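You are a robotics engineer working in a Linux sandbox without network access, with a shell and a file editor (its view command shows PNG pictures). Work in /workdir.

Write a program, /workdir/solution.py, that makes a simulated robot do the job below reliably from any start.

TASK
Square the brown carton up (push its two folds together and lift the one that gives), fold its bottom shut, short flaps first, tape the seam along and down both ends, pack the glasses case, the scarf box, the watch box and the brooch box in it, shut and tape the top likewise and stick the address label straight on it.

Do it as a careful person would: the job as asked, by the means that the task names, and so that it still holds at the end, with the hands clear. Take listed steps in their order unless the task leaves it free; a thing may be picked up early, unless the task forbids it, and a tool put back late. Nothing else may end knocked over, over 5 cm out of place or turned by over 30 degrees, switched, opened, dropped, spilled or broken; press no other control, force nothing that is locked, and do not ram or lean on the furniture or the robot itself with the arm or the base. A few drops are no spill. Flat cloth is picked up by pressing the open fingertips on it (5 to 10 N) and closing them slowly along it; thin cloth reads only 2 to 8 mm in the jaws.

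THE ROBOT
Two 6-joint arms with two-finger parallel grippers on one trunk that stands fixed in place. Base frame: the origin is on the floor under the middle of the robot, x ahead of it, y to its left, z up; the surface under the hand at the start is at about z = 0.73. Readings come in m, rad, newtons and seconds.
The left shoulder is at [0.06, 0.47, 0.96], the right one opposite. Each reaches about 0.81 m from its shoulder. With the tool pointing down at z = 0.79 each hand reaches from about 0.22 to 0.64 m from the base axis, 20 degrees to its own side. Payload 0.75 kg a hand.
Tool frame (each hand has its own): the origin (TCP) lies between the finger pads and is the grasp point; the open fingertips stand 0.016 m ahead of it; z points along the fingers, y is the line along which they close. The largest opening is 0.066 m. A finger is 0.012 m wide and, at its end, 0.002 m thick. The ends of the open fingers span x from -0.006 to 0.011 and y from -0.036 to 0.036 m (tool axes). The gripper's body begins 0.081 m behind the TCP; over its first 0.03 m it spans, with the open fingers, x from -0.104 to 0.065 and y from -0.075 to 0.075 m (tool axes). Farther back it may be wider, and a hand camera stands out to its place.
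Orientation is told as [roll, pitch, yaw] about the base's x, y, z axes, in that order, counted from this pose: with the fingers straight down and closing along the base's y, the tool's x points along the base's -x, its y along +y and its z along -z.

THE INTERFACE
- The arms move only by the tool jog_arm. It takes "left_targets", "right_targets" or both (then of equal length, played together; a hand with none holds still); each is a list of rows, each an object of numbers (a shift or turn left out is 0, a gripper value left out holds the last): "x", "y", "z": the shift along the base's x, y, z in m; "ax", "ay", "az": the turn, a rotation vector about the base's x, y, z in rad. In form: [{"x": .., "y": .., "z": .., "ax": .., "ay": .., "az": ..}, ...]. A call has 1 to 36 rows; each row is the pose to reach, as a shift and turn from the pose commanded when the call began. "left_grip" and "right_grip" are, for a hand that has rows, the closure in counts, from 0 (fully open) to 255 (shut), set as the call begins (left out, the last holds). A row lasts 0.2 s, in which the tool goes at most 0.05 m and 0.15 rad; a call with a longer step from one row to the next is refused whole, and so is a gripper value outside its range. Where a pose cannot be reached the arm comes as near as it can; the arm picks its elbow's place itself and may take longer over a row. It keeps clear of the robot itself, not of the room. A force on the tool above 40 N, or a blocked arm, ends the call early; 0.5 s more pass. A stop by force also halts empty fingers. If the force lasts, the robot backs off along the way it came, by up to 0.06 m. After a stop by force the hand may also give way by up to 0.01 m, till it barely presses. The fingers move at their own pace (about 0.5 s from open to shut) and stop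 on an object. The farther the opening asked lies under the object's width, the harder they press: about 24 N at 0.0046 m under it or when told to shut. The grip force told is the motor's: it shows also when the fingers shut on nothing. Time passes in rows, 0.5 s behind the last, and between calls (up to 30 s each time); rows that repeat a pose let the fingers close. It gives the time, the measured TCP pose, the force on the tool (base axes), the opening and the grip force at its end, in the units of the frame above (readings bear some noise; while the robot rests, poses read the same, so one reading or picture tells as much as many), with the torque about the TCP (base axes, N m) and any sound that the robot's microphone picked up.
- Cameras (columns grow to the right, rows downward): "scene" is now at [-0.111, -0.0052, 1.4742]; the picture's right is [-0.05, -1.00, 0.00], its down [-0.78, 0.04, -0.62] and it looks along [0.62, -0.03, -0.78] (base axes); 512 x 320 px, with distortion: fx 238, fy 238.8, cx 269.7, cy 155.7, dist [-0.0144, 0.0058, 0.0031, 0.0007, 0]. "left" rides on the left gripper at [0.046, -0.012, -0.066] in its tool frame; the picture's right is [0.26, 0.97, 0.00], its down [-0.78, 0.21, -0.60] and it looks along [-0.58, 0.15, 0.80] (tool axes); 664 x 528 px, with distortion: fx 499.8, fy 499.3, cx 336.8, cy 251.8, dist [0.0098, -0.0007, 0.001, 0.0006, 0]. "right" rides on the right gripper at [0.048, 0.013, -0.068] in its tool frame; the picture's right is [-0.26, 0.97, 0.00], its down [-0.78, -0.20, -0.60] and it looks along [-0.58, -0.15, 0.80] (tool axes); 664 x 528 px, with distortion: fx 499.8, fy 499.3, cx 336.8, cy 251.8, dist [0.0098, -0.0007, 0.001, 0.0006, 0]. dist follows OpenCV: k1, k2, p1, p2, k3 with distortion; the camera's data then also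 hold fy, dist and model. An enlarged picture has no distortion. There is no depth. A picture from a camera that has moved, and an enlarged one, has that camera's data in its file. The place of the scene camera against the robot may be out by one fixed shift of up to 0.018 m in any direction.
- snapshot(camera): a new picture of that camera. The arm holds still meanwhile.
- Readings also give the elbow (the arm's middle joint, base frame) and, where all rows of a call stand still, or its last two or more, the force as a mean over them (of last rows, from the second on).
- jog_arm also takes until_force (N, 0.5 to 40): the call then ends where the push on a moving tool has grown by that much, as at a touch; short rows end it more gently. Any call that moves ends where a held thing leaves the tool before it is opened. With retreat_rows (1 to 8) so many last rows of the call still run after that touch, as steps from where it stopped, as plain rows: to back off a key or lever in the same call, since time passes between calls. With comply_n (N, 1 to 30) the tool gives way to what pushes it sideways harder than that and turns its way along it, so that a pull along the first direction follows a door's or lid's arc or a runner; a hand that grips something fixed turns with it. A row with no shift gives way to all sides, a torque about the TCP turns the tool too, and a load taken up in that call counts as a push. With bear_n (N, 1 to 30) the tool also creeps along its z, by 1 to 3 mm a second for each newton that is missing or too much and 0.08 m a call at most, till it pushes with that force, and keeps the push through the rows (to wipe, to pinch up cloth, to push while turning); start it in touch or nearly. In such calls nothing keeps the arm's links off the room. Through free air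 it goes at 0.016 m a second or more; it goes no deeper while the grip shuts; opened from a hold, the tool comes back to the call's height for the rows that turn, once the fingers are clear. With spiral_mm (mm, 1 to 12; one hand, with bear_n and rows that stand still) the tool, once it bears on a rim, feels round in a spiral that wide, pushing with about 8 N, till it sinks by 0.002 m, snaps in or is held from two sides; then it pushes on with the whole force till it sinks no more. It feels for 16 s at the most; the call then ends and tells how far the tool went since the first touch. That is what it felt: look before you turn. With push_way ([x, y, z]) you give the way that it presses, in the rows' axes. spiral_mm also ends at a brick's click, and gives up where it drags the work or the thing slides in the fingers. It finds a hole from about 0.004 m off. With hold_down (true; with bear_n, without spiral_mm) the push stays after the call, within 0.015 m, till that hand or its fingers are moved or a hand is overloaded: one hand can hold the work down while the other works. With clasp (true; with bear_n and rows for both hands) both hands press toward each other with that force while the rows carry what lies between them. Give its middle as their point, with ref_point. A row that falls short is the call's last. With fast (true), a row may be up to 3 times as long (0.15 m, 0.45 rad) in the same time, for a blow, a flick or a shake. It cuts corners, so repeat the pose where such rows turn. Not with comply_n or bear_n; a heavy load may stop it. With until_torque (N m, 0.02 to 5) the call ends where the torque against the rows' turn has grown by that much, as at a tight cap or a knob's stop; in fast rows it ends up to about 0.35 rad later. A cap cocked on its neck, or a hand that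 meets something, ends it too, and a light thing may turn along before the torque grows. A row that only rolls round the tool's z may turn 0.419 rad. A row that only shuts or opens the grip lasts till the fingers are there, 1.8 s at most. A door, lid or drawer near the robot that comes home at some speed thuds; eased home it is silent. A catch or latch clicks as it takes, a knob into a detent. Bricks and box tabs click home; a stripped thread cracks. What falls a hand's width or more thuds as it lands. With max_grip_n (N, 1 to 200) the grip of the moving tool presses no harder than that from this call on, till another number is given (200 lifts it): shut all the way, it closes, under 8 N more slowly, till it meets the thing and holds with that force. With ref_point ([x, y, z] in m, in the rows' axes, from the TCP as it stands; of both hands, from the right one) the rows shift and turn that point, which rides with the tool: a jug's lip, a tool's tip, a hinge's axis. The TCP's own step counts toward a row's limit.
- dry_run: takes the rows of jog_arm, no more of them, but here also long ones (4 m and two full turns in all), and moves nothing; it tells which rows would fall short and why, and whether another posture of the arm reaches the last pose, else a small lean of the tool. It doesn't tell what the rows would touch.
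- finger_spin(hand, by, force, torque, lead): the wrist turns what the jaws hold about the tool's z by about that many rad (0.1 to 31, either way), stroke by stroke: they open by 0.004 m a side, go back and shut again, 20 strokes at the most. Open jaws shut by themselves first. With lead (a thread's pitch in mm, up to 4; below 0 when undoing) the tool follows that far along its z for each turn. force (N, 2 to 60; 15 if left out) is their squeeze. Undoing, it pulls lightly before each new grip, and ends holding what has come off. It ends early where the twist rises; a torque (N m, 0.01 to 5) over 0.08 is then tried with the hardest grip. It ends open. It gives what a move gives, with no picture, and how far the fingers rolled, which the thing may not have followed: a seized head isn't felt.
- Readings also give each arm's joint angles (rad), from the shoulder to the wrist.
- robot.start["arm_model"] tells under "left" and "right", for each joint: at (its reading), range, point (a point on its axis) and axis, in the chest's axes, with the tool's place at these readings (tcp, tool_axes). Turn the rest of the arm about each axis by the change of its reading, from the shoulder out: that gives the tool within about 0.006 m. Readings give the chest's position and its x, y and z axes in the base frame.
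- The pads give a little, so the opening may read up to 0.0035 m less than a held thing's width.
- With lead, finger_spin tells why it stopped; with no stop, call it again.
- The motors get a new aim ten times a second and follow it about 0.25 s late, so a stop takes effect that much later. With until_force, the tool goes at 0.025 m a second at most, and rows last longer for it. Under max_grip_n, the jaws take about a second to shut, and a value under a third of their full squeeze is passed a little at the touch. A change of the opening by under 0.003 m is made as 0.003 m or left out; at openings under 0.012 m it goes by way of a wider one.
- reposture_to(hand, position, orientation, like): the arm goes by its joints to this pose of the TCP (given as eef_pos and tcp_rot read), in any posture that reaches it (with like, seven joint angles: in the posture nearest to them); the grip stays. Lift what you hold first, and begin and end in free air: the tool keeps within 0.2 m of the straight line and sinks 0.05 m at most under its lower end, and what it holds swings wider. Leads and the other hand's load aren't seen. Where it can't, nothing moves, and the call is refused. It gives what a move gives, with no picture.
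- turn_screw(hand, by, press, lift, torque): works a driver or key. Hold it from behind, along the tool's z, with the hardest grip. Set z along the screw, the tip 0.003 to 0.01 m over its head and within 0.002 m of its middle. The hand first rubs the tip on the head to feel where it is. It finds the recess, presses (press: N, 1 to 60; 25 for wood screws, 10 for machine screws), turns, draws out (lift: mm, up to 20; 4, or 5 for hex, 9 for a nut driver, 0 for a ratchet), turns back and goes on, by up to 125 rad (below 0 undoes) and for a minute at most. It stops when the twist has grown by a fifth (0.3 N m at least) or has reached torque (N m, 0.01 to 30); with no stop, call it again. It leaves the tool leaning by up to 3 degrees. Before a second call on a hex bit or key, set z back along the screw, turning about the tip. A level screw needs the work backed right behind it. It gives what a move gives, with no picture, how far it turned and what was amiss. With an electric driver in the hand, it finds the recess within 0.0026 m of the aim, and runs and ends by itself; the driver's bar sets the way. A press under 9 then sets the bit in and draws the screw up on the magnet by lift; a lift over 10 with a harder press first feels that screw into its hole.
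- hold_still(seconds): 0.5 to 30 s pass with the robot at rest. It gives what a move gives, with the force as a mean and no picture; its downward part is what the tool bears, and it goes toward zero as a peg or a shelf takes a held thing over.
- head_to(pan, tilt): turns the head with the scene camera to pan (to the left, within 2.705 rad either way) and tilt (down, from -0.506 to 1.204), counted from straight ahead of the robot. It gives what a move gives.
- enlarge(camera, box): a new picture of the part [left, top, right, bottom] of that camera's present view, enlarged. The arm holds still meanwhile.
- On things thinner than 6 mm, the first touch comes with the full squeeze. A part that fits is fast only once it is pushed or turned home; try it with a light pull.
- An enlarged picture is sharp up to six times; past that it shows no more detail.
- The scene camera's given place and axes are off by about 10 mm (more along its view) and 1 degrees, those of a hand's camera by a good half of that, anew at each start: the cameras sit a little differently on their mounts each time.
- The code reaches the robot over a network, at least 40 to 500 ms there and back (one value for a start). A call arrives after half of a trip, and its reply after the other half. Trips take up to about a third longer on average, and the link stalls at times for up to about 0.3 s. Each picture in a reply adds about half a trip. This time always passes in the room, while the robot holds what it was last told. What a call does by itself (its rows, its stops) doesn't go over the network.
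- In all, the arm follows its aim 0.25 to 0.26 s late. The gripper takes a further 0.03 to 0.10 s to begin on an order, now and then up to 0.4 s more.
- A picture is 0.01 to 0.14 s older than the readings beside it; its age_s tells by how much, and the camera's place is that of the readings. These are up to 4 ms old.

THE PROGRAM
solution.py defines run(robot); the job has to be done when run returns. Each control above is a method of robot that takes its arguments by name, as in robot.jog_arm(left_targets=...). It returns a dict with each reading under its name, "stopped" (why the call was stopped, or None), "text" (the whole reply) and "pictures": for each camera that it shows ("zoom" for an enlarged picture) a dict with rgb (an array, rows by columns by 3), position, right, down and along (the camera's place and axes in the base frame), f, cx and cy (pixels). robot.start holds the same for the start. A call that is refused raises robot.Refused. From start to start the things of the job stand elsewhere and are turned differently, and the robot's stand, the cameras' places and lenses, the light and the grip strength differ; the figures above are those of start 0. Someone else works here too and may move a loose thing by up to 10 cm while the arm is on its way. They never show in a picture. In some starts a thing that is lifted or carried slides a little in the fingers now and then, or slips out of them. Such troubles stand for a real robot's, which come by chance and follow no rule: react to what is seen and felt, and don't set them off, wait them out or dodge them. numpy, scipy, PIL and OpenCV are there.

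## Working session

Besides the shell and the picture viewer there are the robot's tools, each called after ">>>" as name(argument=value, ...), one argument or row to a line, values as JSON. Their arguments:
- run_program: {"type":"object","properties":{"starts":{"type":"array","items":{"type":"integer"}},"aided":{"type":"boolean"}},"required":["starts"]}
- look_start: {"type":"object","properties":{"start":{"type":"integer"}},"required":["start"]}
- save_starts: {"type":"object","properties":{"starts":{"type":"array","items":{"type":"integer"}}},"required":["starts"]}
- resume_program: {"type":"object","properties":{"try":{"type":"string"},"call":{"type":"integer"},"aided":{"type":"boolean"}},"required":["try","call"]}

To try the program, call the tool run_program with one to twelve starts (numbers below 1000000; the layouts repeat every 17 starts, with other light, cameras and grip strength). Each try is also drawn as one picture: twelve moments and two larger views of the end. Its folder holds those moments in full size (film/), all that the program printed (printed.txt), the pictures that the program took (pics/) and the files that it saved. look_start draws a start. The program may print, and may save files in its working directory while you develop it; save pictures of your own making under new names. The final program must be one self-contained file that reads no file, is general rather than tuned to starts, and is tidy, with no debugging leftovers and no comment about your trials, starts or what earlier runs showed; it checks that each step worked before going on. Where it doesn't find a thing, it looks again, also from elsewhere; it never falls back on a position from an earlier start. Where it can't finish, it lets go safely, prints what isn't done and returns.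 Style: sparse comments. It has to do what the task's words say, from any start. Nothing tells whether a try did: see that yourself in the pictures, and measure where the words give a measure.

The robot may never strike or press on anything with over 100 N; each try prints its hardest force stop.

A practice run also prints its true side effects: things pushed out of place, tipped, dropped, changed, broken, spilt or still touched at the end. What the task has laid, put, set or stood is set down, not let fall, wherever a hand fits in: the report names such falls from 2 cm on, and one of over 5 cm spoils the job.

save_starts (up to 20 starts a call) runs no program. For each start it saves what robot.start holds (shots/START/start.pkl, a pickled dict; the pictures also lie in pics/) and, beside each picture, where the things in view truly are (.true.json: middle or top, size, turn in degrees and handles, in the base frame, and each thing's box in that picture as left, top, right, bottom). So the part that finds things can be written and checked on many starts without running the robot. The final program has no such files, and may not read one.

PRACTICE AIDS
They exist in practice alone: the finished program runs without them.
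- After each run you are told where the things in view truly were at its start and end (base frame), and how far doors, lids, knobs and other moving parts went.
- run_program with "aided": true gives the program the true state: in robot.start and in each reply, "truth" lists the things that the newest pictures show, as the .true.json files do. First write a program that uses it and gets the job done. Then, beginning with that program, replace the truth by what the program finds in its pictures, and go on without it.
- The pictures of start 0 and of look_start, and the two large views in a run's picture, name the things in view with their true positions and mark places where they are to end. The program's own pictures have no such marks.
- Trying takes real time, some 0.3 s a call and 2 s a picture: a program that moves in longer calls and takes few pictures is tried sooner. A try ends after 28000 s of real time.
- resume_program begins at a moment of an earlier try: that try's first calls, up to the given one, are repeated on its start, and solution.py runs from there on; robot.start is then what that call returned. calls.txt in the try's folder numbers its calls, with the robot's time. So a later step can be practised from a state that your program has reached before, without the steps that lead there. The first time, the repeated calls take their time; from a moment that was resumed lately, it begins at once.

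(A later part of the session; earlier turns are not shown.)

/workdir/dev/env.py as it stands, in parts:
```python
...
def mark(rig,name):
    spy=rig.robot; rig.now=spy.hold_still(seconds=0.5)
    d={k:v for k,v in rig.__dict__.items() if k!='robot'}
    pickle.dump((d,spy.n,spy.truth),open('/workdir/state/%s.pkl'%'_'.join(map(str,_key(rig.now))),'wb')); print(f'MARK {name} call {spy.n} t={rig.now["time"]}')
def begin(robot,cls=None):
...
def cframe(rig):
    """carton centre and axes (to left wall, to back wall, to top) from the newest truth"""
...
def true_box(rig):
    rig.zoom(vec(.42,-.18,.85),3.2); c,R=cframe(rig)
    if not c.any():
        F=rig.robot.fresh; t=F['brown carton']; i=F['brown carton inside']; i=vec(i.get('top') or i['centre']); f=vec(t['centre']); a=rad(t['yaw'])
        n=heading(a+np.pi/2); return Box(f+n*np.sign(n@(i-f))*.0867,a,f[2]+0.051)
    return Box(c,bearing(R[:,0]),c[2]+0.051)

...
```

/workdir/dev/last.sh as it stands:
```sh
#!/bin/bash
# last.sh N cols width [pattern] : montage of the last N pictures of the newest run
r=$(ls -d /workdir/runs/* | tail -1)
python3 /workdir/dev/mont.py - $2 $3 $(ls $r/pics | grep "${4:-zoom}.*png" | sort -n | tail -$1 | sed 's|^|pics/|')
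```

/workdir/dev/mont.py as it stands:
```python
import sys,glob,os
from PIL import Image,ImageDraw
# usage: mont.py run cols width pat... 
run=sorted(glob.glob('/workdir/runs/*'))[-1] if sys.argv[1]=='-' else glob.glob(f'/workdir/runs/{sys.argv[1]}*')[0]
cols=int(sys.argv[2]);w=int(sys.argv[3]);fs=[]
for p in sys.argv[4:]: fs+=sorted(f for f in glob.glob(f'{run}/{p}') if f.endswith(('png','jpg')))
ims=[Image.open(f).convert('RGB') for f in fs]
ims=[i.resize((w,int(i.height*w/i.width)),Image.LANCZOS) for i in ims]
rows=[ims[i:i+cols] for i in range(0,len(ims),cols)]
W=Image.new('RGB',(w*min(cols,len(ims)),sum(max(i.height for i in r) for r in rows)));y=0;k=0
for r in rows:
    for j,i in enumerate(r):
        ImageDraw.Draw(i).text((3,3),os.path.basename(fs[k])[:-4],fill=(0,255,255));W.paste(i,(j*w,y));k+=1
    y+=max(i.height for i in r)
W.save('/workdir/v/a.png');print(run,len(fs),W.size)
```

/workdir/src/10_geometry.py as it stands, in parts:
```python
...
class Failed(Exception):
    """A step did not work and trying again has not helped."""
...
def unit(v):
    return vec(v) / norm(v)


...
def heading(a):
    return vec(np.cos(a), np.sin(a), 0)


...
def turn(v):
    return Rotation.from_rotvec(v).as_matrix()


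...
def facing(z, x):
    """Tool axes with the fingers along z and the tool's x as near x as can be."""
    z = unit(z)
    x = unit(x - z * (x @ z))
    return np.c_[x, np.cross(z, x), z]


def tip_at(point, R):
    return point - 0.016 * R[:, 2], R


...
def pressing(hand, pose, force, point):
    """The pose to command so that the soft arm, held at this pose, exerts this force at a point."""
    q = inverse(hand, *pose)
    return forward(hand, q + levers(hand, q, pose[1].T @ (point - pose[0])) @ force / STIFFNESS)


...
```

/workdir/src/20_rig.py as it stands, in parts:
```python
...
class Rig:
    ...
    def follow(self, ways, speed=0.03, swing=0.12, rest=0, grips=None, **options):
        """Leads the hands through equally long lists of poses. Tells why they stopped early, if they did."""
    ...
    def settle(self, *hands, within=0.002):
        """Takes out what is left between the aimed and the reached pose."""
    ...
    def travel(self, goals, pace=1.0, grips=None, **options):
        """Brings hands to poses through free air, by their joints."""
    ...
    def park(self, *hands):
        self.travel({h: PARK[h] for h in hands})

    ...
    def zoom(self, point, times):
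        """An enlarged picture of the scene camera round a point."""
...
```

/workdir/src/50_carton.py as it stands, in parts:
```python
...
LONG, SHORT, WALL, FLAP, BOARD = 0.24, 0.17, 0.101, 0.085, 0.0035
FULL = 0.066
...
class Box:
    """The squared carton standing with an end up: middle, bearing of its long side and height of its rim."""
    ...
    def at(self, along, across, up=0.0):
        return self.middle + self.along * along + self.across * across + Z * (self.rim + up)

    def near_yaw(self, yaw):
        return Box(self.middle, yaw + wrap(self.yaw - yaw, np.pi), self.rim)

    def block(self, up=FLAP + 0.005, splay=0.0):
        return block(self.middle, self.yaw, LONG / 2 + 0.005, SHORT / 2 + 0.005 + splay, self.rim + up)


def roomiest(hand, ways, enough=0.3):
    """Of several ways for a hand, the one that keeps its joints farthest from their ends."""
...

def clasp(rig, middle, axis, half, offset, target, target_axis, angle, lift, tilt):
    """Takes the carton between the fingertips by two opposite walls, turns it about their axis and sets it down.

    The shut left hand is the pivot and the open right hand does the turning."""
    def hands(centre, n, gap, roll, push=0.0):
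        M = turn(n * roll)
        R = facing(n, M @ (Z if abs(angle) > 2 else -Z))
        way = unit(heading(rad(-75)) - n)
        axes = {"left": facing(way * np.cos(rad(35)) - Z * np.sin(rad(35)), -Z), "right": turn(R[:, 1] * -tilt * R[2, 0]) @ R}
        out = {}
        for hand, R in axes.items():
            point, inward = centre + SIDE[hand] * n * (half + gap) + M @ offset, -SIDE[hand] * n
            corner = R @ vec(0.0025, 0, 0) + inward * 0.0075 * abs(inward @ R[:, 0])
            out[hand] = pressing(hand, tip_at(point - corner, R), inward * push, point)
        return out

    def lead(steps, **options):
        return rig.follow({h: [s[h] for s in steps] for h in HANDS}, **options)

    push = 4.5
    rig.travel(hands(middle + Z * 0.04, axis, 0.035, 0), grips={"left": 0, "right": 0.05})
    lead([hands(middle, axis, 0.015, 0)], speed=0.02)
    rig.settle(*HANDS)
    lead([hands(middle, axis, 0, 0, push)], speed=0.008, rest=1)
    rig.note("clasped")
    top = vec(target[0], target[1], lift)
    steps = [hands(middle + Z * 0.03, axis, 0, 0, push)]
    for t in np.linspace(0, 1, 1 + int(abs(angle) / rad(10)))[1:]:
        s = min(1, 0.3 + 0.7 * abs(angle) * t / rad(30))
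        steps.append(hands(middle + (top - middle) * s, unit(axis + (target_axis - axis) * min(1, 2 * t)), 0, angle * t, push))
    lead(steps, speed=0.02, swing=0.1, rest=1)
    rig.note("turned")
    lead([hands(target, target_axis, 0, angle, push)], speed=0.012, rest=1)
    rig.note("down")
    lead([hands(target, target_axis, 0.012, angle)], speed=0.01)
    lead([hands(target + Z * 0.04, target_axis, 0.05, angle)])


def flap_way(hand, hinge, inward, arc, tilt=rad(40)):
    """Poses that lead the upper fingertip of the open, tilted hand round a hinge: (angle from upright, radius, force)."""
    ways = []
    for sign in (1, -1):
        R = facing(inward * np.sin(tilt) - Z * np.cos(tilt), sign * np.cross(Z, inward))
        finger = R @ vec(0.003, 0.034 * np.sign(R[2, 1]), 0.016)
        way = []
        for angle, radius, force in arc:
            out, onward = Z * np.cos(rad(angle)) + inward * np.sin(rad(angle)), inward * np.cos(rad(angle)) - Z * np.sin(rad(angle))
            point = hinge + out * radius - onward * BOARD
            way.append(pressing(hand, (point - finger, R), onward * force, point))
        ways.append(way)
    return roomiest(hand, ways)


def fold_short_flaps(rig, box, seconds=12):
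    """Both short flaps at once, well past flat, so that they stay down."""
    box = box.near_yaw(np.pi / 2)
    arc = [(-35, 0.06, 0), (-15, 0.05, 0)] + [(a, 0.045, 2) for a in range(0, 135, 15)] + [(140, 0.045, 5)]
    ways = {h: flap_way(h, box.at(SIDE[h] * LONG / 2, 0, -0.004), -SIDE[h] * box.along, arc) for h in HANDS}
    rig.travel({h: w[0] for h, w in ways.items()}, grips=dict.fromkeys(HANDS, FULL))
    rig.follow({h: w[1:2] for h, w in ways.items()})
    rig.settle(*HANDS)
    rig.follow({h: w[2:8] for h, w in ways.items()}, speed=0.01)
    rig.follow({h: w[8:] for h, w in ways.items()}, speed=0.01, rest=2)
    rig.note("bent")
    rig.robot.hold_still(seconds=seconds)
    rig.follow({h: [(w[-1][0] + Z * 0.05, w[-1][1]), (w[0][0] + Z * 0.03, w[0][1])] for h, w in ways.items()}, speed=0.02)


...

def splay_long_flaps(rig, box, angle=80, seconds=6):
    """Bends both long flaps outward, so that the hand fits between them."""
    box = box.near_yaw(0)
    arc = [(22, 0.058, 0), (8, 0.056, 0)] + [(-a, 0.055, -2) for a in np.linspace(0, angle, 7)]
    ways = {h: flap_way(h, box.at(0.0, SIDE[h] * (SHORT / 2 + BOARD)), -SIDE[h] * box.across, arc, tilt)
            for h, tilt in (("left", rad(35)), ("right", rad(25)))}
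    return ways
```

>>> resume_program(
  try="044_start1",
  call=171,
  aided=true,
)

```text
start 1: the program ran to its end; ended at 409 s after 14 calls; force stops 1, the hardest at 40 N; side effects: carton back bottom is still touched; picture: runs/047_start1/film.png
truly, at the start (base frame, m): brown carton middle [0.437, -0.145, 0.732], turned -90.0 degrees; glasses case middle [0.403, 0.105, 0.748], turned -89.0 degrees; brown carton inside top [0.392, -0.145, 0.818], turned -90.0 degrees; scarf box middle [0.487, 0.105, 0.745], turned -92.0 degrees; watch box middle [0.303, 0.233, 0.75], turned -132.0 degrees; brooch box middle [0.282, 0.145, 0.744], turned -100.0 degrees; address label middle [0.6, 0.115, 0.805], turned -90.0 degrees; brown carton back bottom flap middle [0.343, -0.315, 0.742], turned to 0.0 degrees (shut 90.0, open 0.0); brown carton back wall middle [0.437, -0.315, 0.742], turned to 178.0 degrees (shut 90.0, open 0.0); brown carton front bottom flap middle [0.343, -0.145, 0.732], turned to 0.0 degrees (shut 90.0, open 0.0); brown carton left bottom flap middle [0.347, -0.11, 0.739], turned to 0.0 degrees (shut 90.0, open 0.0); brown carton left wall middle [0.437, -0.11, 0.739], turned to 2.0 degrees (shut 90.0, open 0.0); brown carton back top flap middle [0.531, -0.315, 0.742], turned to 0.0 degrees (shut 90.0, open 0.0); brown carton front top flap middle [0.531, -0.145, 0.732], turned to 0.0 degrees (shut 90.0, open 0.0); brown carton left top flap middle [0.527, -0.11, 0.739], turned to 0.0 degrees (shut 90.0, open 0.0); red tape gun middle [0.451, -0.566, 0.759], turned 10.0 degrees
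truly, at the end (base frame, m): brown carton middle [0.385, -0.274, 0.866], turned -17.0 degrees; glasses case middle [0.403, 0.105, 0.748], turned -89.0 degrees; brown carton inside top [0.41, -0.191, 0.911], turned -17.0 degrees; scarf box middle [0.487, 0.105, 0.745], turned -92.0 degrees; watch box middle [0.303, 0.233, 0.75], turned -132.0 degrees; brooch box middle [0.282, 0.145, 0.744], turned -100.0 degrees; address label middle [0.6, 0.115, 0.805], turned -90.0 degrees; brown carton back bottom flap middle [0.416, -0.147, 0.917], turned to 90.3 degrees (shut 90.0, open 0.0); brown carton front top flap middle [0.385, -0.274, 0.773], turned to 0.7 degrees (shut 90.0, open 0.0); brown carton back wall middle [0.429, -0.106, 0.866], turned to 87.9 degrees (shut 90.0, open 0.0); brown carton right bottom flap middle [0.482, -0.214, 0.913], turned to 90.0 degrees (shut 90.0, open 0.0); brown carton left bottom flap middle [0.332, -0.166, 0.913], turned to 90.0 degrees (shut 90.0, open 0.0); brown carton front bottom flap middle [0.397, -0.233, 0.917], turned to 90.2 degrees (shut 90.0, open 0.0); brown carton right wall middle [0.523, -0.225, 0.866], turned to 92.1 degrees (shut 90.0, open 0.0); brown carton left wall middle [0.29, -0.155, 0.866], turned to 92.1 degrees (shut 90.0, open 0.0); brown carton back top flap middle [0.429, -0.107, 0.773], turned to 0.8 degrees (shut 90.0, open 0.0)
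truly, parts that move: brown carton back bottom flap turns from 90 (shut) to 0 (open) degrees: 0 at the start, 0 to 90.3 on the way, 90.3 at the end; brown carton back wall turns from 90 (shut) to 0 (open) degrees: 178 at the start, 87.9 to 178 on the way, 87.9 at the end; brown carton front bottom flap turns from 90 (shut) to 0 (open) degrees: 0 at the start, 0 to 90.2 on the way, 90.2 at the end; brown carton left bottom flap turns from 90 (shut) to 0 (open) degrees: 0 at the start, 0 to 90 on the way, 90 at the end; brown carton left wall turns from 90 (shut) to 0 (open) degrees: 2 at the start, 2 to 92.1 on the way, 92.1 at the end; brown carton back top flap turns from 90 (shut) to 0 (open) degrees: 0 at the start, 0 to 1.6 on the way, 0.8 at the end; brown carton front top flap turns from 90 (shut) to 0 (open) degrees: 0 at the start, 0 to 1.4 on the way, 0.7 at the end; brown carton left top flap turns from 90 (shut) to 0 (open) degrees: 0 at the start, 0 to 0 on the way, 0 at the end
resumed, mismatch 0.3
clasped: c=[ 0.412 -0.173  0.866] long=[-0.85  0.53 -0.  ] up=[-0. -0. -1.] wall 92 B 90 90 90 90 T ? ? 1 1
[181] l p=[ 0.466 -0.088 0.859] e=[26 16 -2] er=[ 0 -0 3] F=[-4 11 2] w=0.0
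[181] r p=[ 0.359 -0.263 0.855] e=[-1 -5 -4] er=[-1 1 -1] F=[-6 -6 2] w=0.0498
turned: c=[ 0.407 -0.19   0.866] long=[-0.96  0.27  0.  ] up=[-0. -0. -1.] wall 92 B 90 90 90 90 T ? ? 1 1
[184] l p=[ 0.411 -0.118 0.962] e=[2 1 2] er=[-0 0 0] F=[ 6 -8 -0] w=0.0
[184] r p=[ 0.409 -0.302 0.961] e=[ 1 1 -0] er=[-0 -0 0] F=[ 5 -1 -1] w=0.0498
   [185]>> stopped in row 13 (left hand): the force on the tool passed its limit at 40 N (the readings are from after the stop); the commanded pose is now the measured one
FAILED stopped in row 13 (left hand): the force on the tool passed its limit at 40 N (the readings are from after the stop); the commanded pose is now the measured one
```

```bash
cd /workdir && dev/last.sh 4 2 600
```

```text
/workdir/runs/047_start1 3 (1200, 750)
```

View /workdir/v/a.png

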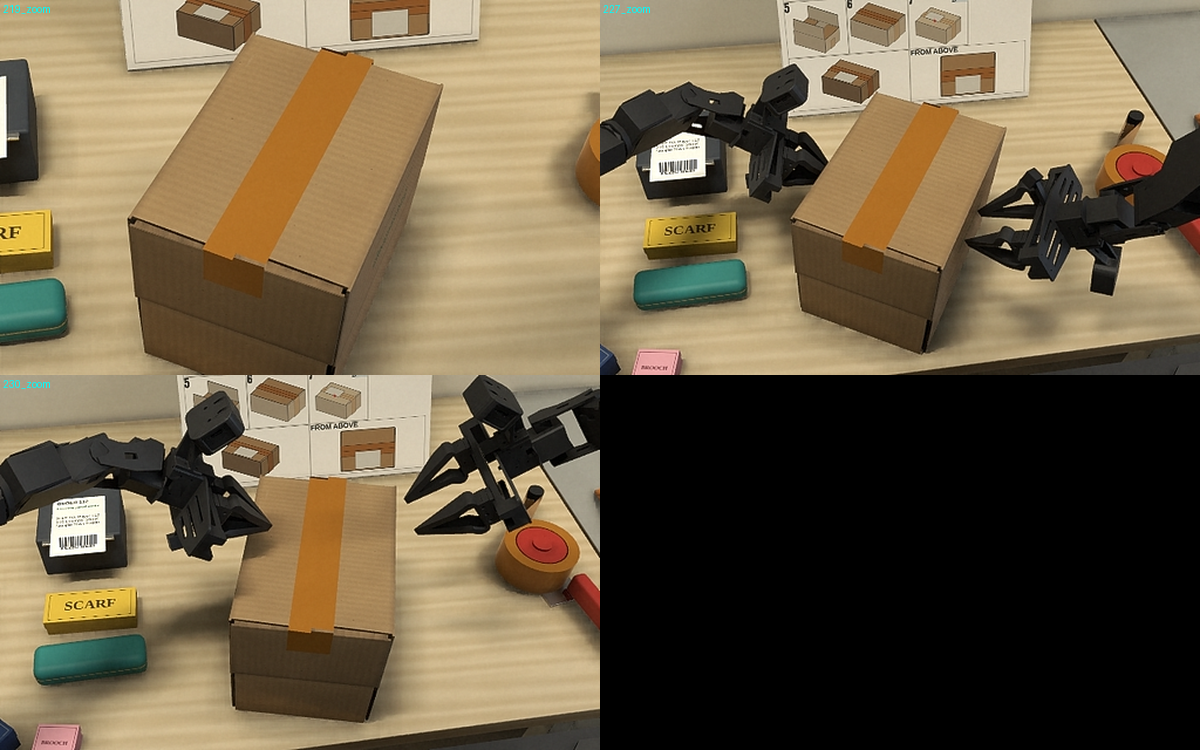

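```bash
cd /workdir && python3 - <<'EOF'
s=open('src/50_carton.py').read()
s=s.replace("""    lead(steps, speed=0.02, swing=0.1, rest=1)
    rig.note("turned")
""","""    for k in range(0, len(steps), 2):
        lead(steps[k:k + 2], speed=0.02, swing=0.1, rest=1)
        rig.note("turned")
        if cframe(rig)[0][2] < 0.87: raise Failed("lost")
""")
open('src/50_carton.py','w').write(s)
EOF
```

```text
(no output)
```

>>> resume_program(
  try="044_start1",
  call=171,
  aided=true,
)

```text
start 1: the program ran to its end; ended at 394 s after 11 calls; force stops 0; side effects: carton is still touched; carton back is still touched; picture: runs/048_start1/film.png
truly, at the start (base frame, m): brown carton middle [0.437, -0.145, 0.732], turned -90.0 degrees; glasses case middle [0.403, 0.105, 0.748], turned -89.0 degrees; brown carton inside top [0.392, -0.145, 0.818], turned -90.0 degrees; scarf box middle [0.487, 0.105, 0.745], turned -92.0 degrees; watch box middle [0.303, 0.233, 0.75], turned -132.0 degrees; brooch box middle [0.282, 0.145, 0.744], turned -100.0 degrees; address label middle [0.6, 0.115, 0.805], turned -90.0 degrees; brown carton back bottom flap middle [0.343, -0.315, 0.742], turned to 0.0 degrees (shut 90.0, open 0.0); brown carton back wall middle [0.437, -0.315, 0.742], turned to 178.0 degrees (shut 90.0, open 0.0); brown carton front bottom flap middle [0.343, -0.145, 0.732], turned to 0.0 degrees (shut 90.0, open 0.0); brown carton left bottom flap middle [0.347, -0.11, 0.739], turned to 0.0 degrees (shut 90.0, open 0.0); brown carton left wall middle [0.437, -0.11, 0.739], turned to 2.0 degrees (shut 90.0, open 0.0); brown carton back top flap middle [0.531, -0.315, 0.742], turned to 0.0 degrees (shut 90.0, open 0.0); brown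 carton front top flap middle [0.531, -0.145, 0.732], turned to 0.0 degrees (shut 90.0, open 0.0); brown carton left top flap middle [0.527, -0.11, 0.739], turned to 0.0 degrees (shut 90.0, open 0.0); red tape gun middle [0.451, -0.566, 0.759], turned 10.0 degrees
truly, at the end (base frame, m): brown carton middle [0.363, -0.261, 0.866], turned -30.0 degrees; glasses case middle [0.403, 0.105, 0.748], turned -89.0 degrees; brown carton inside top [0.406, -0.185, 0.911], turned -30.0 degrees; scarf box middle [0.487, 0.105, 0.745], turned -92.0 degrees; watch box middle [0.303, 0.233, 0.75], turned -132.0 degrees; brooch box middle [0.282, 0.145, 0.744], turned -100.0 degrees; address label middle [0.6, 0.115, 0.805], turned -90.0 degrees; brown carton back wall middle [0.443, -0.107, 0.866], turned to 87.9 degrees (shut 90.0, open 0.0); brown carton back bottom flap middle [0.422, -0.144, 0.917], turned to 90.3 degrees (shut 90.0, open 0.0); brown carton front bottom flap middle [0.384, -0.223, 0.917], turned to 90.2 degrees (shut 90.0, open 0.0); brown carton front top flap middle [0.363, -0.26, 0.773], turned to 1.1 degrees (shut 90.0, open 0.0); brown carton right bottom flap middle [0.47, -0.224, 0.913], turned to 90.0 degrees (shut 90.0, open 0.0); brown carton back top flap middle [0.443, -0.107, 0.773], turned to 0.9 degrees (shut 90.0, open 0.0); brown carton left bottom flap middle [0.335, -0.143, 0.913], turned to 90.0 degrees (shut 90.0, open 0.0); brown carton right wall middle [0.509, -0.244, 0.866], turned to 92.1 degrees (shut 90.0, open 0.0); brown carton left wall middle [0.297, -0.123, 0.866], turned to 92.1 degrees (shut 90.0, open 0.0)
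truly, parts that move: brown carton back bottom flap turns from 90 (shut) to 0 (open) degrees: 0 at the start, 0 to 90.3 on the way, 90.3 at the end; brown carton back wall turns from 90 (shut) to 0 (open) degrees: 178 at the start, 87.9 to 178 on the way, 87.9 at the end; brown carton front bottom flap turns from 90 (shut) to 0 (open) degrees: 0 at the start, 0 to 90.2 on the way, 90.2 at the end; brown carton left bottom flap turns from 90 (shut) to 0 (open) degrees: 0 at the start, 0 to 90 on the way, 90 at the end; brown carton left wall turns from 90 (shut) to 0 (open) degrees: 2 at the start, 2 to 92.1 on the way, 92.1 at the end; brown carton back top flap turns from 90 (shut) to 0 (open) degrees: 0 at the start, 0 to 1.6 on the way, 0.9 at the end; brown carton front top flap turns from 90 (shut) to 0 (open) degrees: 0 at the start, 0 to 1.4 on the way, 1.1 at the end; brown carton left top flap turns from 90 (shut) to 0 (open) degrees: 0 at the start, 0 to 0 on the way, 0 at the end
resumed, mismatch 0.3
clasped: c=[ 0.413 -0.173  0.866] long=[-0.85  0.53 -0.  ] up=[ 0.  0. -1.] wall 92 B 90 90 90 90 T ? ? 1 1
[180] l p=[ 0.466 -0.087 0.858] e=[25 18 -3] er=[ 0 -0 3] F=[-5 11 1] w=0.0
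[180] r p=[ 0.36 -0.263 0.855] e=[ 0 -5 -4] er=[-0 1 -1] F=[-7 -7 1] w=0.0498
turned: c=[ 0.403 -0.184  0.866] long=[-0.88  0.48 -0.  ] up=[-0. -0. -1.] wall 92 B 90 90 90 90 T ? ? 1 1
[182] l p=[ 0.467 -0.102 0.89 ] e=[27 21 -3] er=[ 1 -0 3] F=[-4 11 -0] w=0.0
[182] r p=[ 0.37 -0.284 0.888] e=[ 3 -3 -2] er=[-0 0 -1] F=[ 2 -2 -2] w=0.0498
FAILED lost
```

```bash
cd /workdir && dev/last.sh 6 3 500
```

```text
/workdir/runs/048_start1 3 (1500, 312)
```

View /workdir/v/a.png

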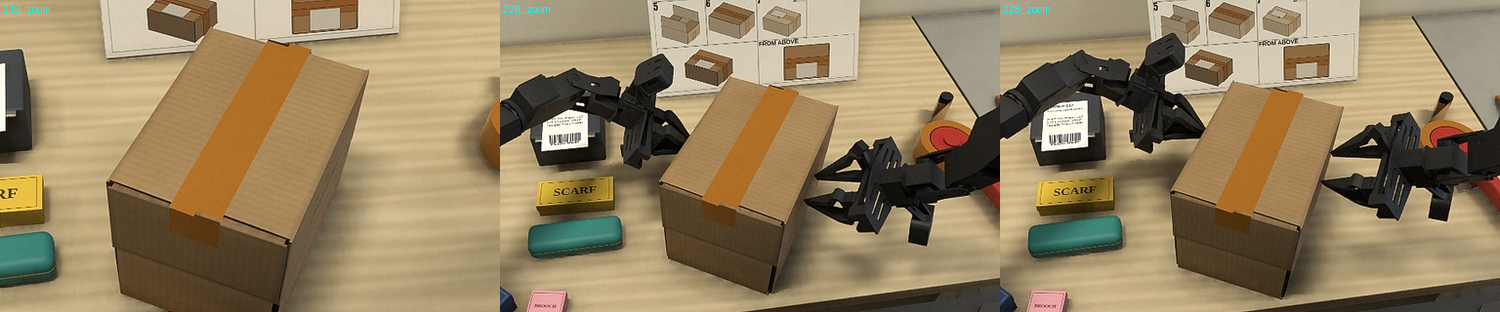

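```bash
cd /workdir && cat > dev/step.py <<'EOF'
from env import *
def run(robot):
    rig=begin(robot); rig.verbose=1
    rig.park('right')
    first=True
    for push,lt,rt,lw in ((4.5,35,38,0),(8,35,38,0),(4.5,15,15,0),(4.5,15,38,0),(4.5,35,15,0)):
        box=true_box(rig).near_yaw(0); n=box.across; middle=box.at(0,0,-WALL/2-.01)
        rig.blocks['box']=box.block(0.005)
        def hands(centre,gap,push=0.):
            R=facing(n,Z); way=unit(heading(rad(-75))-n)
            axes={"left":facing(way*np.cos(rad(lt))-Z*np.sin(rad(lt)),-Z),"right":turn(R[:,1]*-rad(rt))@R}
            out={}
            for hand,R in axes.items():
                point,inward=centre+SIDE[hand]*n*(SHORT/2+BOARD+gap),-SIDE[hand]*n
                corner=R@vec(0.0025,0,0)+inward*0.0075*abs(inward@R[:,0])
                out[hand]=pressing(hand,tip_at(point-corner,R),inward*push,point)
            return out
        def lead(steps,**o): return rig.follow({h:[s[h] for s in steps] for h in HANDS},**o)
        if first: rig.travel(hands(middle+Z*.04,.035),grips={'left':0,'right':.05}); first=False
        lead([hands(middle,.015)],speed=.02); rig.settle(*HANDS)
        lead([hands(middle,0,push)],speed=.008,rest=1)
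        lead([hands(middle+Z*.03,0,push)],speed=.01,rest=1)
        rig.note(f'{push} {lt} {rt}')
        lead([hands(middle,0,push)],speed=.01,rest=1)
        lead([hands(middle,.02)],speed=.01,rest=1)
EOF
```

```text
(no output)
```

>>> resume_program(
  try="044_start1",
  call=171,
  aided=true,
)

```text
start 1: the program ran to its end; ended at 450 s after 46 calls; force stops 0; side effects: none; picture: runs/049_start1/film.png
truly, at the start (base frame, m): brown carton middle [0.437, -0.145, 0.732], turned -90.0 degrees; glasses case middle [0.403, 0.105, 0.748], turned -89.0 degrees; brown carton inside top [0.392, -0.145, 0.818], turned -90.0 degrees; scarf box middle [0.487, 0.105, 0.745], turned -92.0 degrees; watch box middle [0.303, 0.233, 0.75], turned -132.0 degrees; brooch box middle [0.282, 0.145, 0.744], turned -100.0 degrees; address label middle [0.6, 0.115, 0.805], turned -90.0 degrees; brown carton back bottom flap middle [0.343, -0.315, 0.742], turned to 0.0 degrees (shut 90.0, open 0.0); brown carton back wall middle [0.437, -0.315, 0.742], turned to 178.0 degrees (shut 90.0, open 0.0); brown carton front bottom flap middle [0.343, -0.145, 0.732], turned to 0.0 degrees (shut 90.0, open 0.0); brown carton left bottom flap middle [0.347, -0.11, 0.739], turned to 0.0 degrees (shut 90.0, open 0.0); brown carton left wall middle [0.437, -0.11, 0.739], turned to 2.0 degrees (shut 90.0, open 0.0); brown carton back top flap middle [0.531, -0.315, 0.742], turned to 0.0 degrees (shut 90.0, open 0.0); brown carton front top flap middle [0.531, -0.145, 0.732], turned to 0.0 degrees (shut 90.0, open 0.0); brown carton left top flap middle [0.527, -0.11, 0.739], turned to 0.0 degrees (shut 90.0, open 0.0); red tape gun middle [0.451, -0.566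, 0.759], turned 10.0 degrees
truly, at the end (base frame, m): brown carton middle [0.366, -0.276, 0.866], turned -26.0 degrees; glasses case middle [0.403, 0.105, 0.748], turned -89.0 degrees; brown carton inside top [0.404, -0.198, 0.911], turned -26.0 degrees; scarf box middle [0.487, 0.105, 0.745], turned -92.0 degrees; watch box middle [0.303, 0.233, 0.75], turned -132.0 degrees; brooch box middle [0.282, 0.145, 0.744], turned -100.0 degrees; address label middle [0.6, 0.115, 0.805], turned -90.0 degrees; brown carton back wall middle [0.436, -0.117, 0.866], turned to 87.9 degrees (shut 90.0, open 0.0); brown carton front top flap middle [0.366, -0.276, 0.773], turned to -0.2 degrees (shut 90.0, open 0.0); brown carton front bottom flap middle [0.385, -0.238, 0.917], turned to 90.1 degrees (shut 90.0, open 0.0); brown carton back bottom flap middle [0.417, -0.156, 0.917], turned to 90.2 degrees (shut 90.0, open 0.0); brown carton back top flap middle [0.436, -0.118, 0.773], turned to 0.7 degrees (shut 90.0, open 0.0); brown carton right bottom flap middle [0.471, -0.233, 0.913], turned to 89.9 degrees (shut 90.0, open 0.0); brown carton left bottom flap middle [0.331, -0.161, 0.913], turned to 89.9 degrees (shut 90.0, open 0.0); brown carton right wall middle [0.511, -0.25, 0.866], turned to 92.1 degrees (shut 90.0, open 0.0); brown carton left wall middle [0.291, -0.144, 0.866], turned to 92.1 degrees (shut 90.0, open 0.0)
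truly, parts that move: brown carton back bottom flap turns from 90 (shut) to 0 (open) degrees: 0 at the start, 0 to 90.3 on the way, 90.2 at the end; brown carton back wall turns from 90 (shut) to 0 (open) degrees: 178 at the start, 87.9 to 178 on the way, 87.9 at the end; brown carton front bottom flap turns from 90 (shut) to 0 (open) degrees: 0 at the start, 0 to 90.2 on the way, 90.1 at the end; brown carton left bottom flap turns from 90 (shut) to 0 (open) degrees: 0 at the start, 0 to 90 on the way, 89.9 at the end; brown carton left wall turns from 90 (shut) to 0 (open) degrees: 2 at the start, 2 to 92.1 on the way, 92.1 at the end; brown carton back top flap turns from 90 (shut) to 0 (open) degrees: 0 at the start, 0 to 1.6 on the way, 0.7 at the end; brown carton front top flap turns from 90 (shut) to 0 (open) degrees: 0 at the start, -0.9 to 1.4 on the way, -0.2 at the end; brown carton left top flap turns from 90 (shut) to 0 (open) degrees: 0 at the start, 0 to 0 on the way, 0 at the end
resumed, mismatch 0.3
4.5 35 38: c=[ 0.413 -0.172  0.866] long=[-0.85  0.53  0.  ] up=[ 0.  0. -1.] wall 92 B 90 90 90 90 T ? ? 1 1
[182] l p=[ 0.466 -0.086 0.9 ] e=[25 18 -2] er=[ 0 -0 3] F=[ 5 2 -3] w=0.0
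[182] r p=[ 0.36 -0.262 0.895] e=[ 1 -4 -4] er=[-0 1 -0] F=[-4 -5 -3] w=0.0498
8 35 38: c=[ 0.41  -0.177  0.866] long=[-0.86  0.51 -0.  ] up=[ 0.  0. -1.] wall 92 B 90 90 90 90 T ? ? 1 1
[190] l p=[ 0.458 -0.088 0.903] e=[48 32 -1] er=[ 1 -1 5] F=[ 8 4 -2] w=0.0
[190] r p=[ 0.356 -0.266 0.896] e=[ 0 -8 -6] er=[-1 1 -1] F=[-4 -9 -2] w=0.0498
4.5 15 15: c=[ 0.408 -0.186  0.894] long=[-0.88  0.48 -0.  ] up=[-0.   -0.01 -1.  ] wall 92 B 90 90 90 90 T ? ? 1 1
[197] l p=[ 0.448 -0.091 0.891] e=[23 16 -4] er=[1 0 3] F=[ 7 0 -4] w=0.0
[197] r p=[ 0.356 -0.275 0.888] e=[ 3 -4 -3] er=[-0 1 -1] F=[ 0 -4 -5] w=0.0498
4.5 15 38: c=[ 0.409 -0.19   0.885] long=[-0.89  0.46 -0.  ] up=[ 0.05  0.1  -0.99] wall 92 B 90 90 90 90 T ? ? 1 1
[205] l p=[ 0.445 -0.094 0.892] e=[23 16 -3] er=[1 0 3] F=[ 9 -1 -4] w=0.0
[205] r p=[ 0.355 -0.28  0.894] e=[ 1 -5 -4] er=[-1 1 -1] F=[-3 -5 -4] w=0.0498
4.5 35 15: c=[ 0.404 -0.194  0.884] long=[-0.9   0.43 -0.  ] up=[-0.05 -0.11 -0.99] wall 92 B 90 90 90 90 T ? ? -1 1
[215] l p=[ 0.444 -0.1  0.894] e=[24 16 -7] er=[1 0 2] F=[ 3 5 -4] w=0.0
[215] r p=[ 0.357 -0.286 0.887] e=[ 1 -3 -3] er=[-0 0 -1] F=[-0 -5 -4] w=0.0499
```

```bash
cd /workdir
python3 - <<'EOF'
s=open('src/50_carton.py').read()
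s=s.replace("""    for k in range(0, len(steps), 2):
        lead(steps[k:k + 2], speed=0.02, swing=0.1, rest=1)
        rig.note("turned")
        if cframe(rig)[0][2] < 0.87: raise Failed("lost")
""","""    lead(steps, speed=0.02, swing=0.1, rest=1)
    rig.note("turned")
""")
s=s.replace("angle, lift, tilt):","angle, lift):").replace("""facing(way * np.cos(rad(35)) - Z * np.sin(rad(35)), -Z)""","""facing(way * np.cos(tilt) - Z * np.sin(tilt), -Z)""").replace("    push = 4.5\n","    tilt, push = rad(14), 5\n")
open('src/50_carton.py','w').write(s)
EOF
cat > dev/step.py <<'EOF'
from env import *
def run(robot):
    rig=begin(robot); rig.verbose=1
    rig.park('right')
    box=true_box(rig).near_yaw(0)
    rig.blocks['box']=box.block(0.005)
    clasp(rig,box.at(0,0,-WALL/2),box.across,SHORT/2+BOARD,-Z*.038,vec(.42,-.21,TABLE+BOARD+WALL/2+.003),heading(rad(85)),-np.pi,.925)
    rig.blocks['box']=Box((.42,-.21),rad(-5),.835).block()
    rig.note('over')
    mark(rig,'turned over')
EOF
```

```text
(no output)
```

>>> resume_program(
  try="044_start1",
  call=171,
  aided=true,
)

```text
start 1: the program ran to its end; ended at 409 s after 17 calls; force stops 0; side effects: none; picture: runs/050_start1/film.png
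truly, at the start (base frame, m): brown carton middle [0.437, -0.145, 0.732], turned -90.0 degrees; glasses case middle [0.403, 0.105, 0.748], turned -89.0 degrees; brown carton inside top [0.392, -0.145, 0.818], turned -90.0 degrees; scarf box middle [0.487, 0.105, 0.745], turned -92.0 degrees; watch box middle [0.303, 0.233, 0.75], turned -132.0 degrees; brooch box middle [0.282, 0.145, 0.744], turned -100.0 degrees; address label middle [0.6, 0.115, 0.805], turned -90.0 degrees; brown carton back bottom flap middle [0.343, -0.315, 0.742], turned to 0.0 degrees (shut 90.0, open 0.0); brown carton back wall middle [0.437, -0.315, 0.742], turned to 178.0 degrees (shut 90.0, open 0.0); brown carton front bottom flap middle [0.343, -0.145, 0.732], turned to 0.0 degrees (shut 90.0, open 0.0); brown carton left bottom flap middle [0.347, -0.11, 0.739], turned to 0.0 degrees (shut 90.0, open 0.0); brown carton left wall middle [0.437, -0.11, 0.739], turned to 2.0 degrees (shut 90.0, open 0.0); brown carton back top flap middle [0.531, -0.315, 0.742], turned to 0.0 degrees (shut 90.0, open 0.0); brown carton front top flap middle [0.531, -0.145, 0.732], turned to 0.0 degrees (shut 90.0, open 0.0); brown carton left top flap middle [0.527, -0.11, 0.739], turned to 0.0 degrees (shut 90.0, open 0.0); red tape gun middle [0.451, -0.566, 0.759], turned 10.0 degrees
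truly, at the end (base frame, m): brown carton middle [0.416, -0.298, 0.782], turned 176.0 degrees; glasses case middle [0.403, 0.105, 0.748], turned -89.0 degrees; scarf box middle [0.487, 0.105, 0.745], turned -92.0 degrees; watch box middle [0.303, 0.233, 0.75], turned -132.0 degrees; brooch box middle [0.282, 0.145, 0.744], turned -100.0 degrees; address label middle [0.6, 0.115, 0.805], turned -90.0 degrees; brown carton front top flap middle [0.416, -0.297, 0.876], turned to 1.1 degrees (shut 90.0, open 0.0); brown carton back top flap middle [0.435, -0.126, 0.876], turned to 0.1 degrees (shut 90.0, open 0.0); brown carton back wall middle [0.435, -0.126, 0.782], turned to 87.9 degrees (shut 90.0, open 0.0); brown carton front bottom flap middle [0.419, -0.255, 0.732], turned to 90.1 degrees (shut 90.0, open 0.0); brown carton back bottom flap middle [0.432, -0.169, 0.732], turned to 90.2 degrees (shut 90.0, open 0.0); brown carton right top flap middle [0.304, -0.203, 0.872], turned to 0.2 degrees (shut 90.0, open 0.0); brown carton left top flap middle [0.547, -0.221, 0.872], turned to -0.2 degrees (shut 90.0, open 0.0); brown carton right wall middle [0.304, -0.203, 0.782], turned to 92.1 degrees (shut 90.0, open 0.0); brown carton right bottom flap middle [0.347, -0.208, 0.736], turned to 90.0 degrees (shut 90.0, open 0.0); brown carton left wall middle [0.547, -0.221, 0.782], turned to 92.1 degrees (shut 90.0, open 0.0)
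truly, parts that move: brown carton back bottom flap turns from 90 (shut) to 0 (open) degrees: 0 at the start, 0 to 90.3 on the way, 90.2 at the end; brown carton back wall turns from 90 (shut) to 0 (open) degrees: 178 at the start, 87.9 to 178 on the way, 87.9 at the end; brown carton front bottom flap turns from 90 (shut) to 0 (open) degrees: 0 at the start, 0 to 90.2 on the way, 90.1 at the end; brown carton left bottom flap turns from 90 (shut) to 0 (open) degrees: 0 at the start, 0 to 90 on the way, 90 at the end; brown carton left wall turns from 90 (shut) to 0 (open) degrees: 2 at the start, 2 to 92.1 on the way, 92.1 at the end; brown carton back top flap turns from 90 (shut) to 0 (open) degrees: 0 at the start, 0 to 1.6 on the way, 0.1 at the end; brown carton front top flap turns from 90 (shut) to 0 (open) degrees: 0 at the start, 0 to 1.4 on the way, 1.1 at the end; brown carton left top flap turns from 90 (shut) to 0 (open) degrees: 0 at the start, -0.2 to 0 on the way, -0.2 at the end
resumed, mismatch 0.3
clasped: c=[ 0.414 -0.175  0.867] long=[-0.85  0.53 -0.  ] up=[ 0.  0. -1.] wall 92 B 90 90 90 90 T ? ? 1 1
[179] l p=[ 0.464 -0.085 0.835] e=[27 18 -1] er=[-0 0 3] F=[-1 8 2] w=0.0
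[179] r p=[ 0.358 -0.263 0.828] e=[-1 -4 -4] er=[-0 1 -1] F=[-6 -5 -4] w=0.0499
turned: c=[ 0.439 -0.214  0.945] long=[ 0.84 -0.1   0.53] up=[-0.53  0.04  0.85] wall 92 B 90 90 90 90 T ? ? 1 0
[182] l p=[ 0.424 -0.107 0.969] e=[18 10 -3] er=[ 0 -0 2] F=[ 6 -1 -2] w=0.0
[182] r p=[ 0.412 -0.312 0.969] e=[ 5 -7 -2] er=[-0 0 -2] F=[ 5 -5 -3] w=0.05
down: c=[ 0.431 -0.214  0.805] long=[ 0.97 -0.11  0.2 ] up=[-0.2   0.03  0.98] wall 92 B 90 90 90 90 T ? ? 1 0
[184] l p=[ 0.425 -0.108 0.833] e=[19 11 -3] er=[-0 -0 1] F=[-2 8 2] w=0.0
[184] r p=[ 0.411 -0.314 0.832] e=[ 4 -9 -1] er=[-0 0 -2] F=[-2 -6 1] w=0.0499
over: c=[ 0.425 -0.212  0.782] long=[ 1.   -0.09 -0.  ] up=[0. 0. 1.] wall 92 B ? 90 90 90 T -0 0 1 0
[187] l p=[ 0.435 -0.054 0.872] e=[4 1 1] er=[-0 -0 0] F=[ 5 -4 -3] w=0.0
[187] r p=[ 0.406 -0.365 0.869] e=[-0 -0 -2] er=[ 0 0 -0] F=[ 4 -1 -2] w=0.0498
MARK turned over call 188 t=409.2
```

```bash
cd /workdir && dev/last.sh 4 2 600
```

```text
/workdir/runs/050_start1 4 (1200, 750)
```

View /workdir/v/a.png

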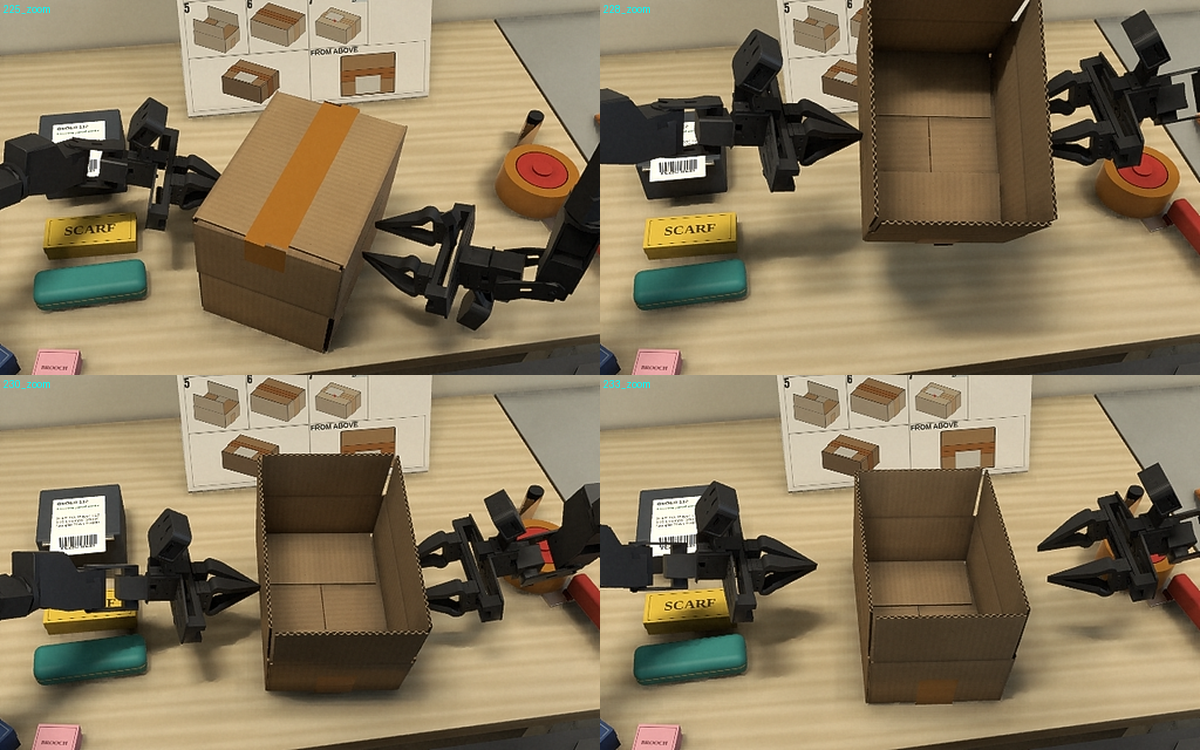

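```bash
cd /workdir && python3 - <<'EOF'
s=open('src/50_carton.py').read()
s=s[:s.index('\n\ndef splay_long_flaps')]
a=s.index('def flap_way('); b=s.index('def fold_short_flaps(')
new='''def flap_way(hand, hinge, inward, arc, tilt, opening=FULL, side=1):
    """Poses that lead the upper fingertip of the open, tilted hand round a hinge: (angle from upright, radius, force).

    The finger is on the flap's outside for side 1 and on its inside for side -1."""
    ways = []
    for sign in (1, -1):
        R = facing(inward * np.sin(rad(tilt)) - Z * np.cos(rad(tilt)), sign * np.cross(Z, inward))
        finger = R @ vec(0.003, (opening / 2 + 0.001) * np.sign(R[:, 1] @ inward), 0.016)
        way = []
        for angle, radius, force in arc:
            out, onward = Z * np.cos(rad(angle)) + inward * np.sin(rad(angle)), inward * np.cos(rad(angle)) - Z * np.sin(rad(angle))
            point = hinge + out * radius - onward * BOARD * (side > 0)
            way.append(pressing(hand, (point - finger, R), onward * force * side, point))
        ways.append(way)
    return roomiest(hand, ways)


def splay_long_flaps(rig, box):
    """Bends both long flaps outward, so that the hand fits between them."""
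    box = box.near_yaw(0)
    arc = [(12, 0.12, 0), (25, 0.06, 0)] + [(-a, 0.056, 2) for a in np.linspace(0, 80, 7)]
    ways = {h: flap_way(h, box.at(0, SIDE[h] * SHORT / 2), -SIDE[h] * box.across, arc, tilt, 0.045, -1)
            for h, tilt in (("left", 35), ("right", 25))}
    rig.travel({h: w[0] for h, w in ways.items()}, grips=dict.fromkeys(HANDS, 0.045))
    rig.settle(*HANDS)
    rig.follow({h: w[1:] for h, w in ways.items()}, speed=0.012, rest=2)
    rig.note("splayed")
    rig.robot.hold_still(seconds=8)
    rig.follow({h: [w[-2], w[-3], (w[-4][0] + Z * 0.02, w[-4][1]), (w[-4][0] + Z * 0.08, w[-4][1])] for h, w in ways.items()}, speed=0.015)


'''
s=s[:a]+new+s[b:]
s=s.replace("-SIDE[h] * box.along, arc) for h in HANDS}","-SIDE[h] * box.along, arc, 40) for h in HANDS}")
open('src/50_carton.py','w').write(s)
EOF
cat > dev/step.py <<'EOF'
from env import *
def run(robot):
    rig=begin(robot); rig.verbose=1
    box=true_box(rig).near_yaw(0)
    rig.blocks['box']=box.block()
    splay_long_flaps(rig,box)
    rig.note('after')
    rig.blocks['box']=box.block(splay=.05)
    rig.park(*HANDS)
    rig.zoom(vec(.42,0,.8),2)
    mark(rig,'splayed')
EOF
python3 - <<'EOF'
import json,glob,numpy as np
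for k in range(17):
    T={t['name']:t for t in json.load(open(f'/workdir/shots/{k}/pics/000_scene.true.json'))['things']}
    print(k,*[f"{n[:5]}({T[n]['centre'][0]:.2f},{T[n]['centre'][1]:.2f},{T[n]['yaw']:.0f})" for n in ('brown carton','glasses case','scarf box','watch box','brooch box','address label','red tape gun') if n in T])
EOF
```

```text
0 brown(0.34,-0.17,-78) glass(0.33,0.08,-64) scarf(0.53,-0.02,-105) watch(0.26,0.27,139) brooc(0.44,0.18,65) addre(0.56,0.18,-104) red t(0.49,-0.51,17)
1 brown(0.44,-0.14,-90) glass(0.40,0.10,-89) scarf(0.49,0.10,-92) watch(0.30,0.23,-132) brooc(0.28,0.14,-100) addre(0.60,0.12,-90) red t(0.45,-0.57,10)
2 brown(0.44,-0.09,-83) glass(0.47,0.19,-87) scarf(0.59,0.14,84) watch(0.36,0.12,-149) brooc(0.43,0.32,-166) addre(0.69,0.18,-101)
3 brown(0.49,-0.14,-90) glass(0.45,0.10,-89) scarf(0.54,0.10,-92) watch(0.37,0.06,-88) brooc(0.39,0.23,113) addre(0.65,0.12,-90)
4 brown(0.38,-0.09,-95) glass(0.40,0.13,-91) scarf(0.50,0.22,97) watch(0.31,0.09,-47) brooc(0.37,0.29,105) addre(0.61,0.10,-60)
5 brown(0.49,-0.14,-90) glass(0.45,0.10,-89) scarf(0.54,0.10,-92) watch(0.37,0.06,-88) brooc(0.37,0.22,-39) addre(0.65,0.12,-90)
6 brown(0.49,-0.14,-90) glass(0.45,0.10,-89) scarf(0.55,0.09,-89) watch(0.37,0.06,-88) brooc(0.34,0.23,38) addre(0.65,0.12,-90)
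7 glass(0.36,0.09,-89) scarf(0.43,0.11,-85) watch(0.27,0.16,4) brooc(0.34,0.30,-82) addre(0.53,0.08,-76)
8 brown(0.49,-0.14,-90) glass(0.45,0.08,80) scarf(0.56,0.13,87) watch(0.37,0.06,-88) brooc(0.34,0.25,-116) addre(0.65,0.12,-90)
9 brown(0.42,-0.11,-63) glass(0.42,0.19,-94) scarf(0.53,0.18,94) watch(0.32,0.08,25) brooc(0.32,0.22,-66) addre(0.62,0.11,-83)
10 brown(0.47,-0.12,-88) glass(0.41,0.12,-89) scarf(0.51,0.12,-87) watch(0.31,0.15,-97) brooc(0.47,0.27,126) addre(0.63,0.18,-73)
11 brown(0.49,-0.14,-90) glass(0.45,0.16,99) scarf(0.55,0.12,-71) watch(0.34,0.10,-162) brooc(0.35,0.18,118) addre(0.65,0.12,-90)
12 brown(0.53,-0.18,-92) glass(0.40,0.05,-96) scarf(0.48,0.03,-84) watch(0.38,0.19,-165) brooc(0.30,0.09,-105) addre(0.59,0.07,-73)
13 brown(0.48,-0.19,-76) glass(0.48,0.04,-85) scarf(0.56,0.07,-90) watch(0.37,0.04,113) brooc(0.41,0.27,5) addre(0.66,0.14,-87)
14 brown(0.45,-0.09,-91) glass(0.40,0.15,-89) scarf(0.50,0.12,-100) watch(0.32,0.11,19) brooc(0.37,0.30,133) addre(0.64,0.14,-112)
15 brown(0.49,-0.14,-90) glass(0.45,0.10,-89) scarf(0.55,0.12,77) watch(0.38,0.24,13) brooc(0.36,0.04,-54) addre(0.65,0.12,-90)
16 brown(0.49,-0.14,-90) glass(0.43,0.25,-81) scarf(0.56,0.11,91) watch(0.37,0.06,-88) brooc(0.34,0.24,41) addre(0.65,0.12,-90)
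```

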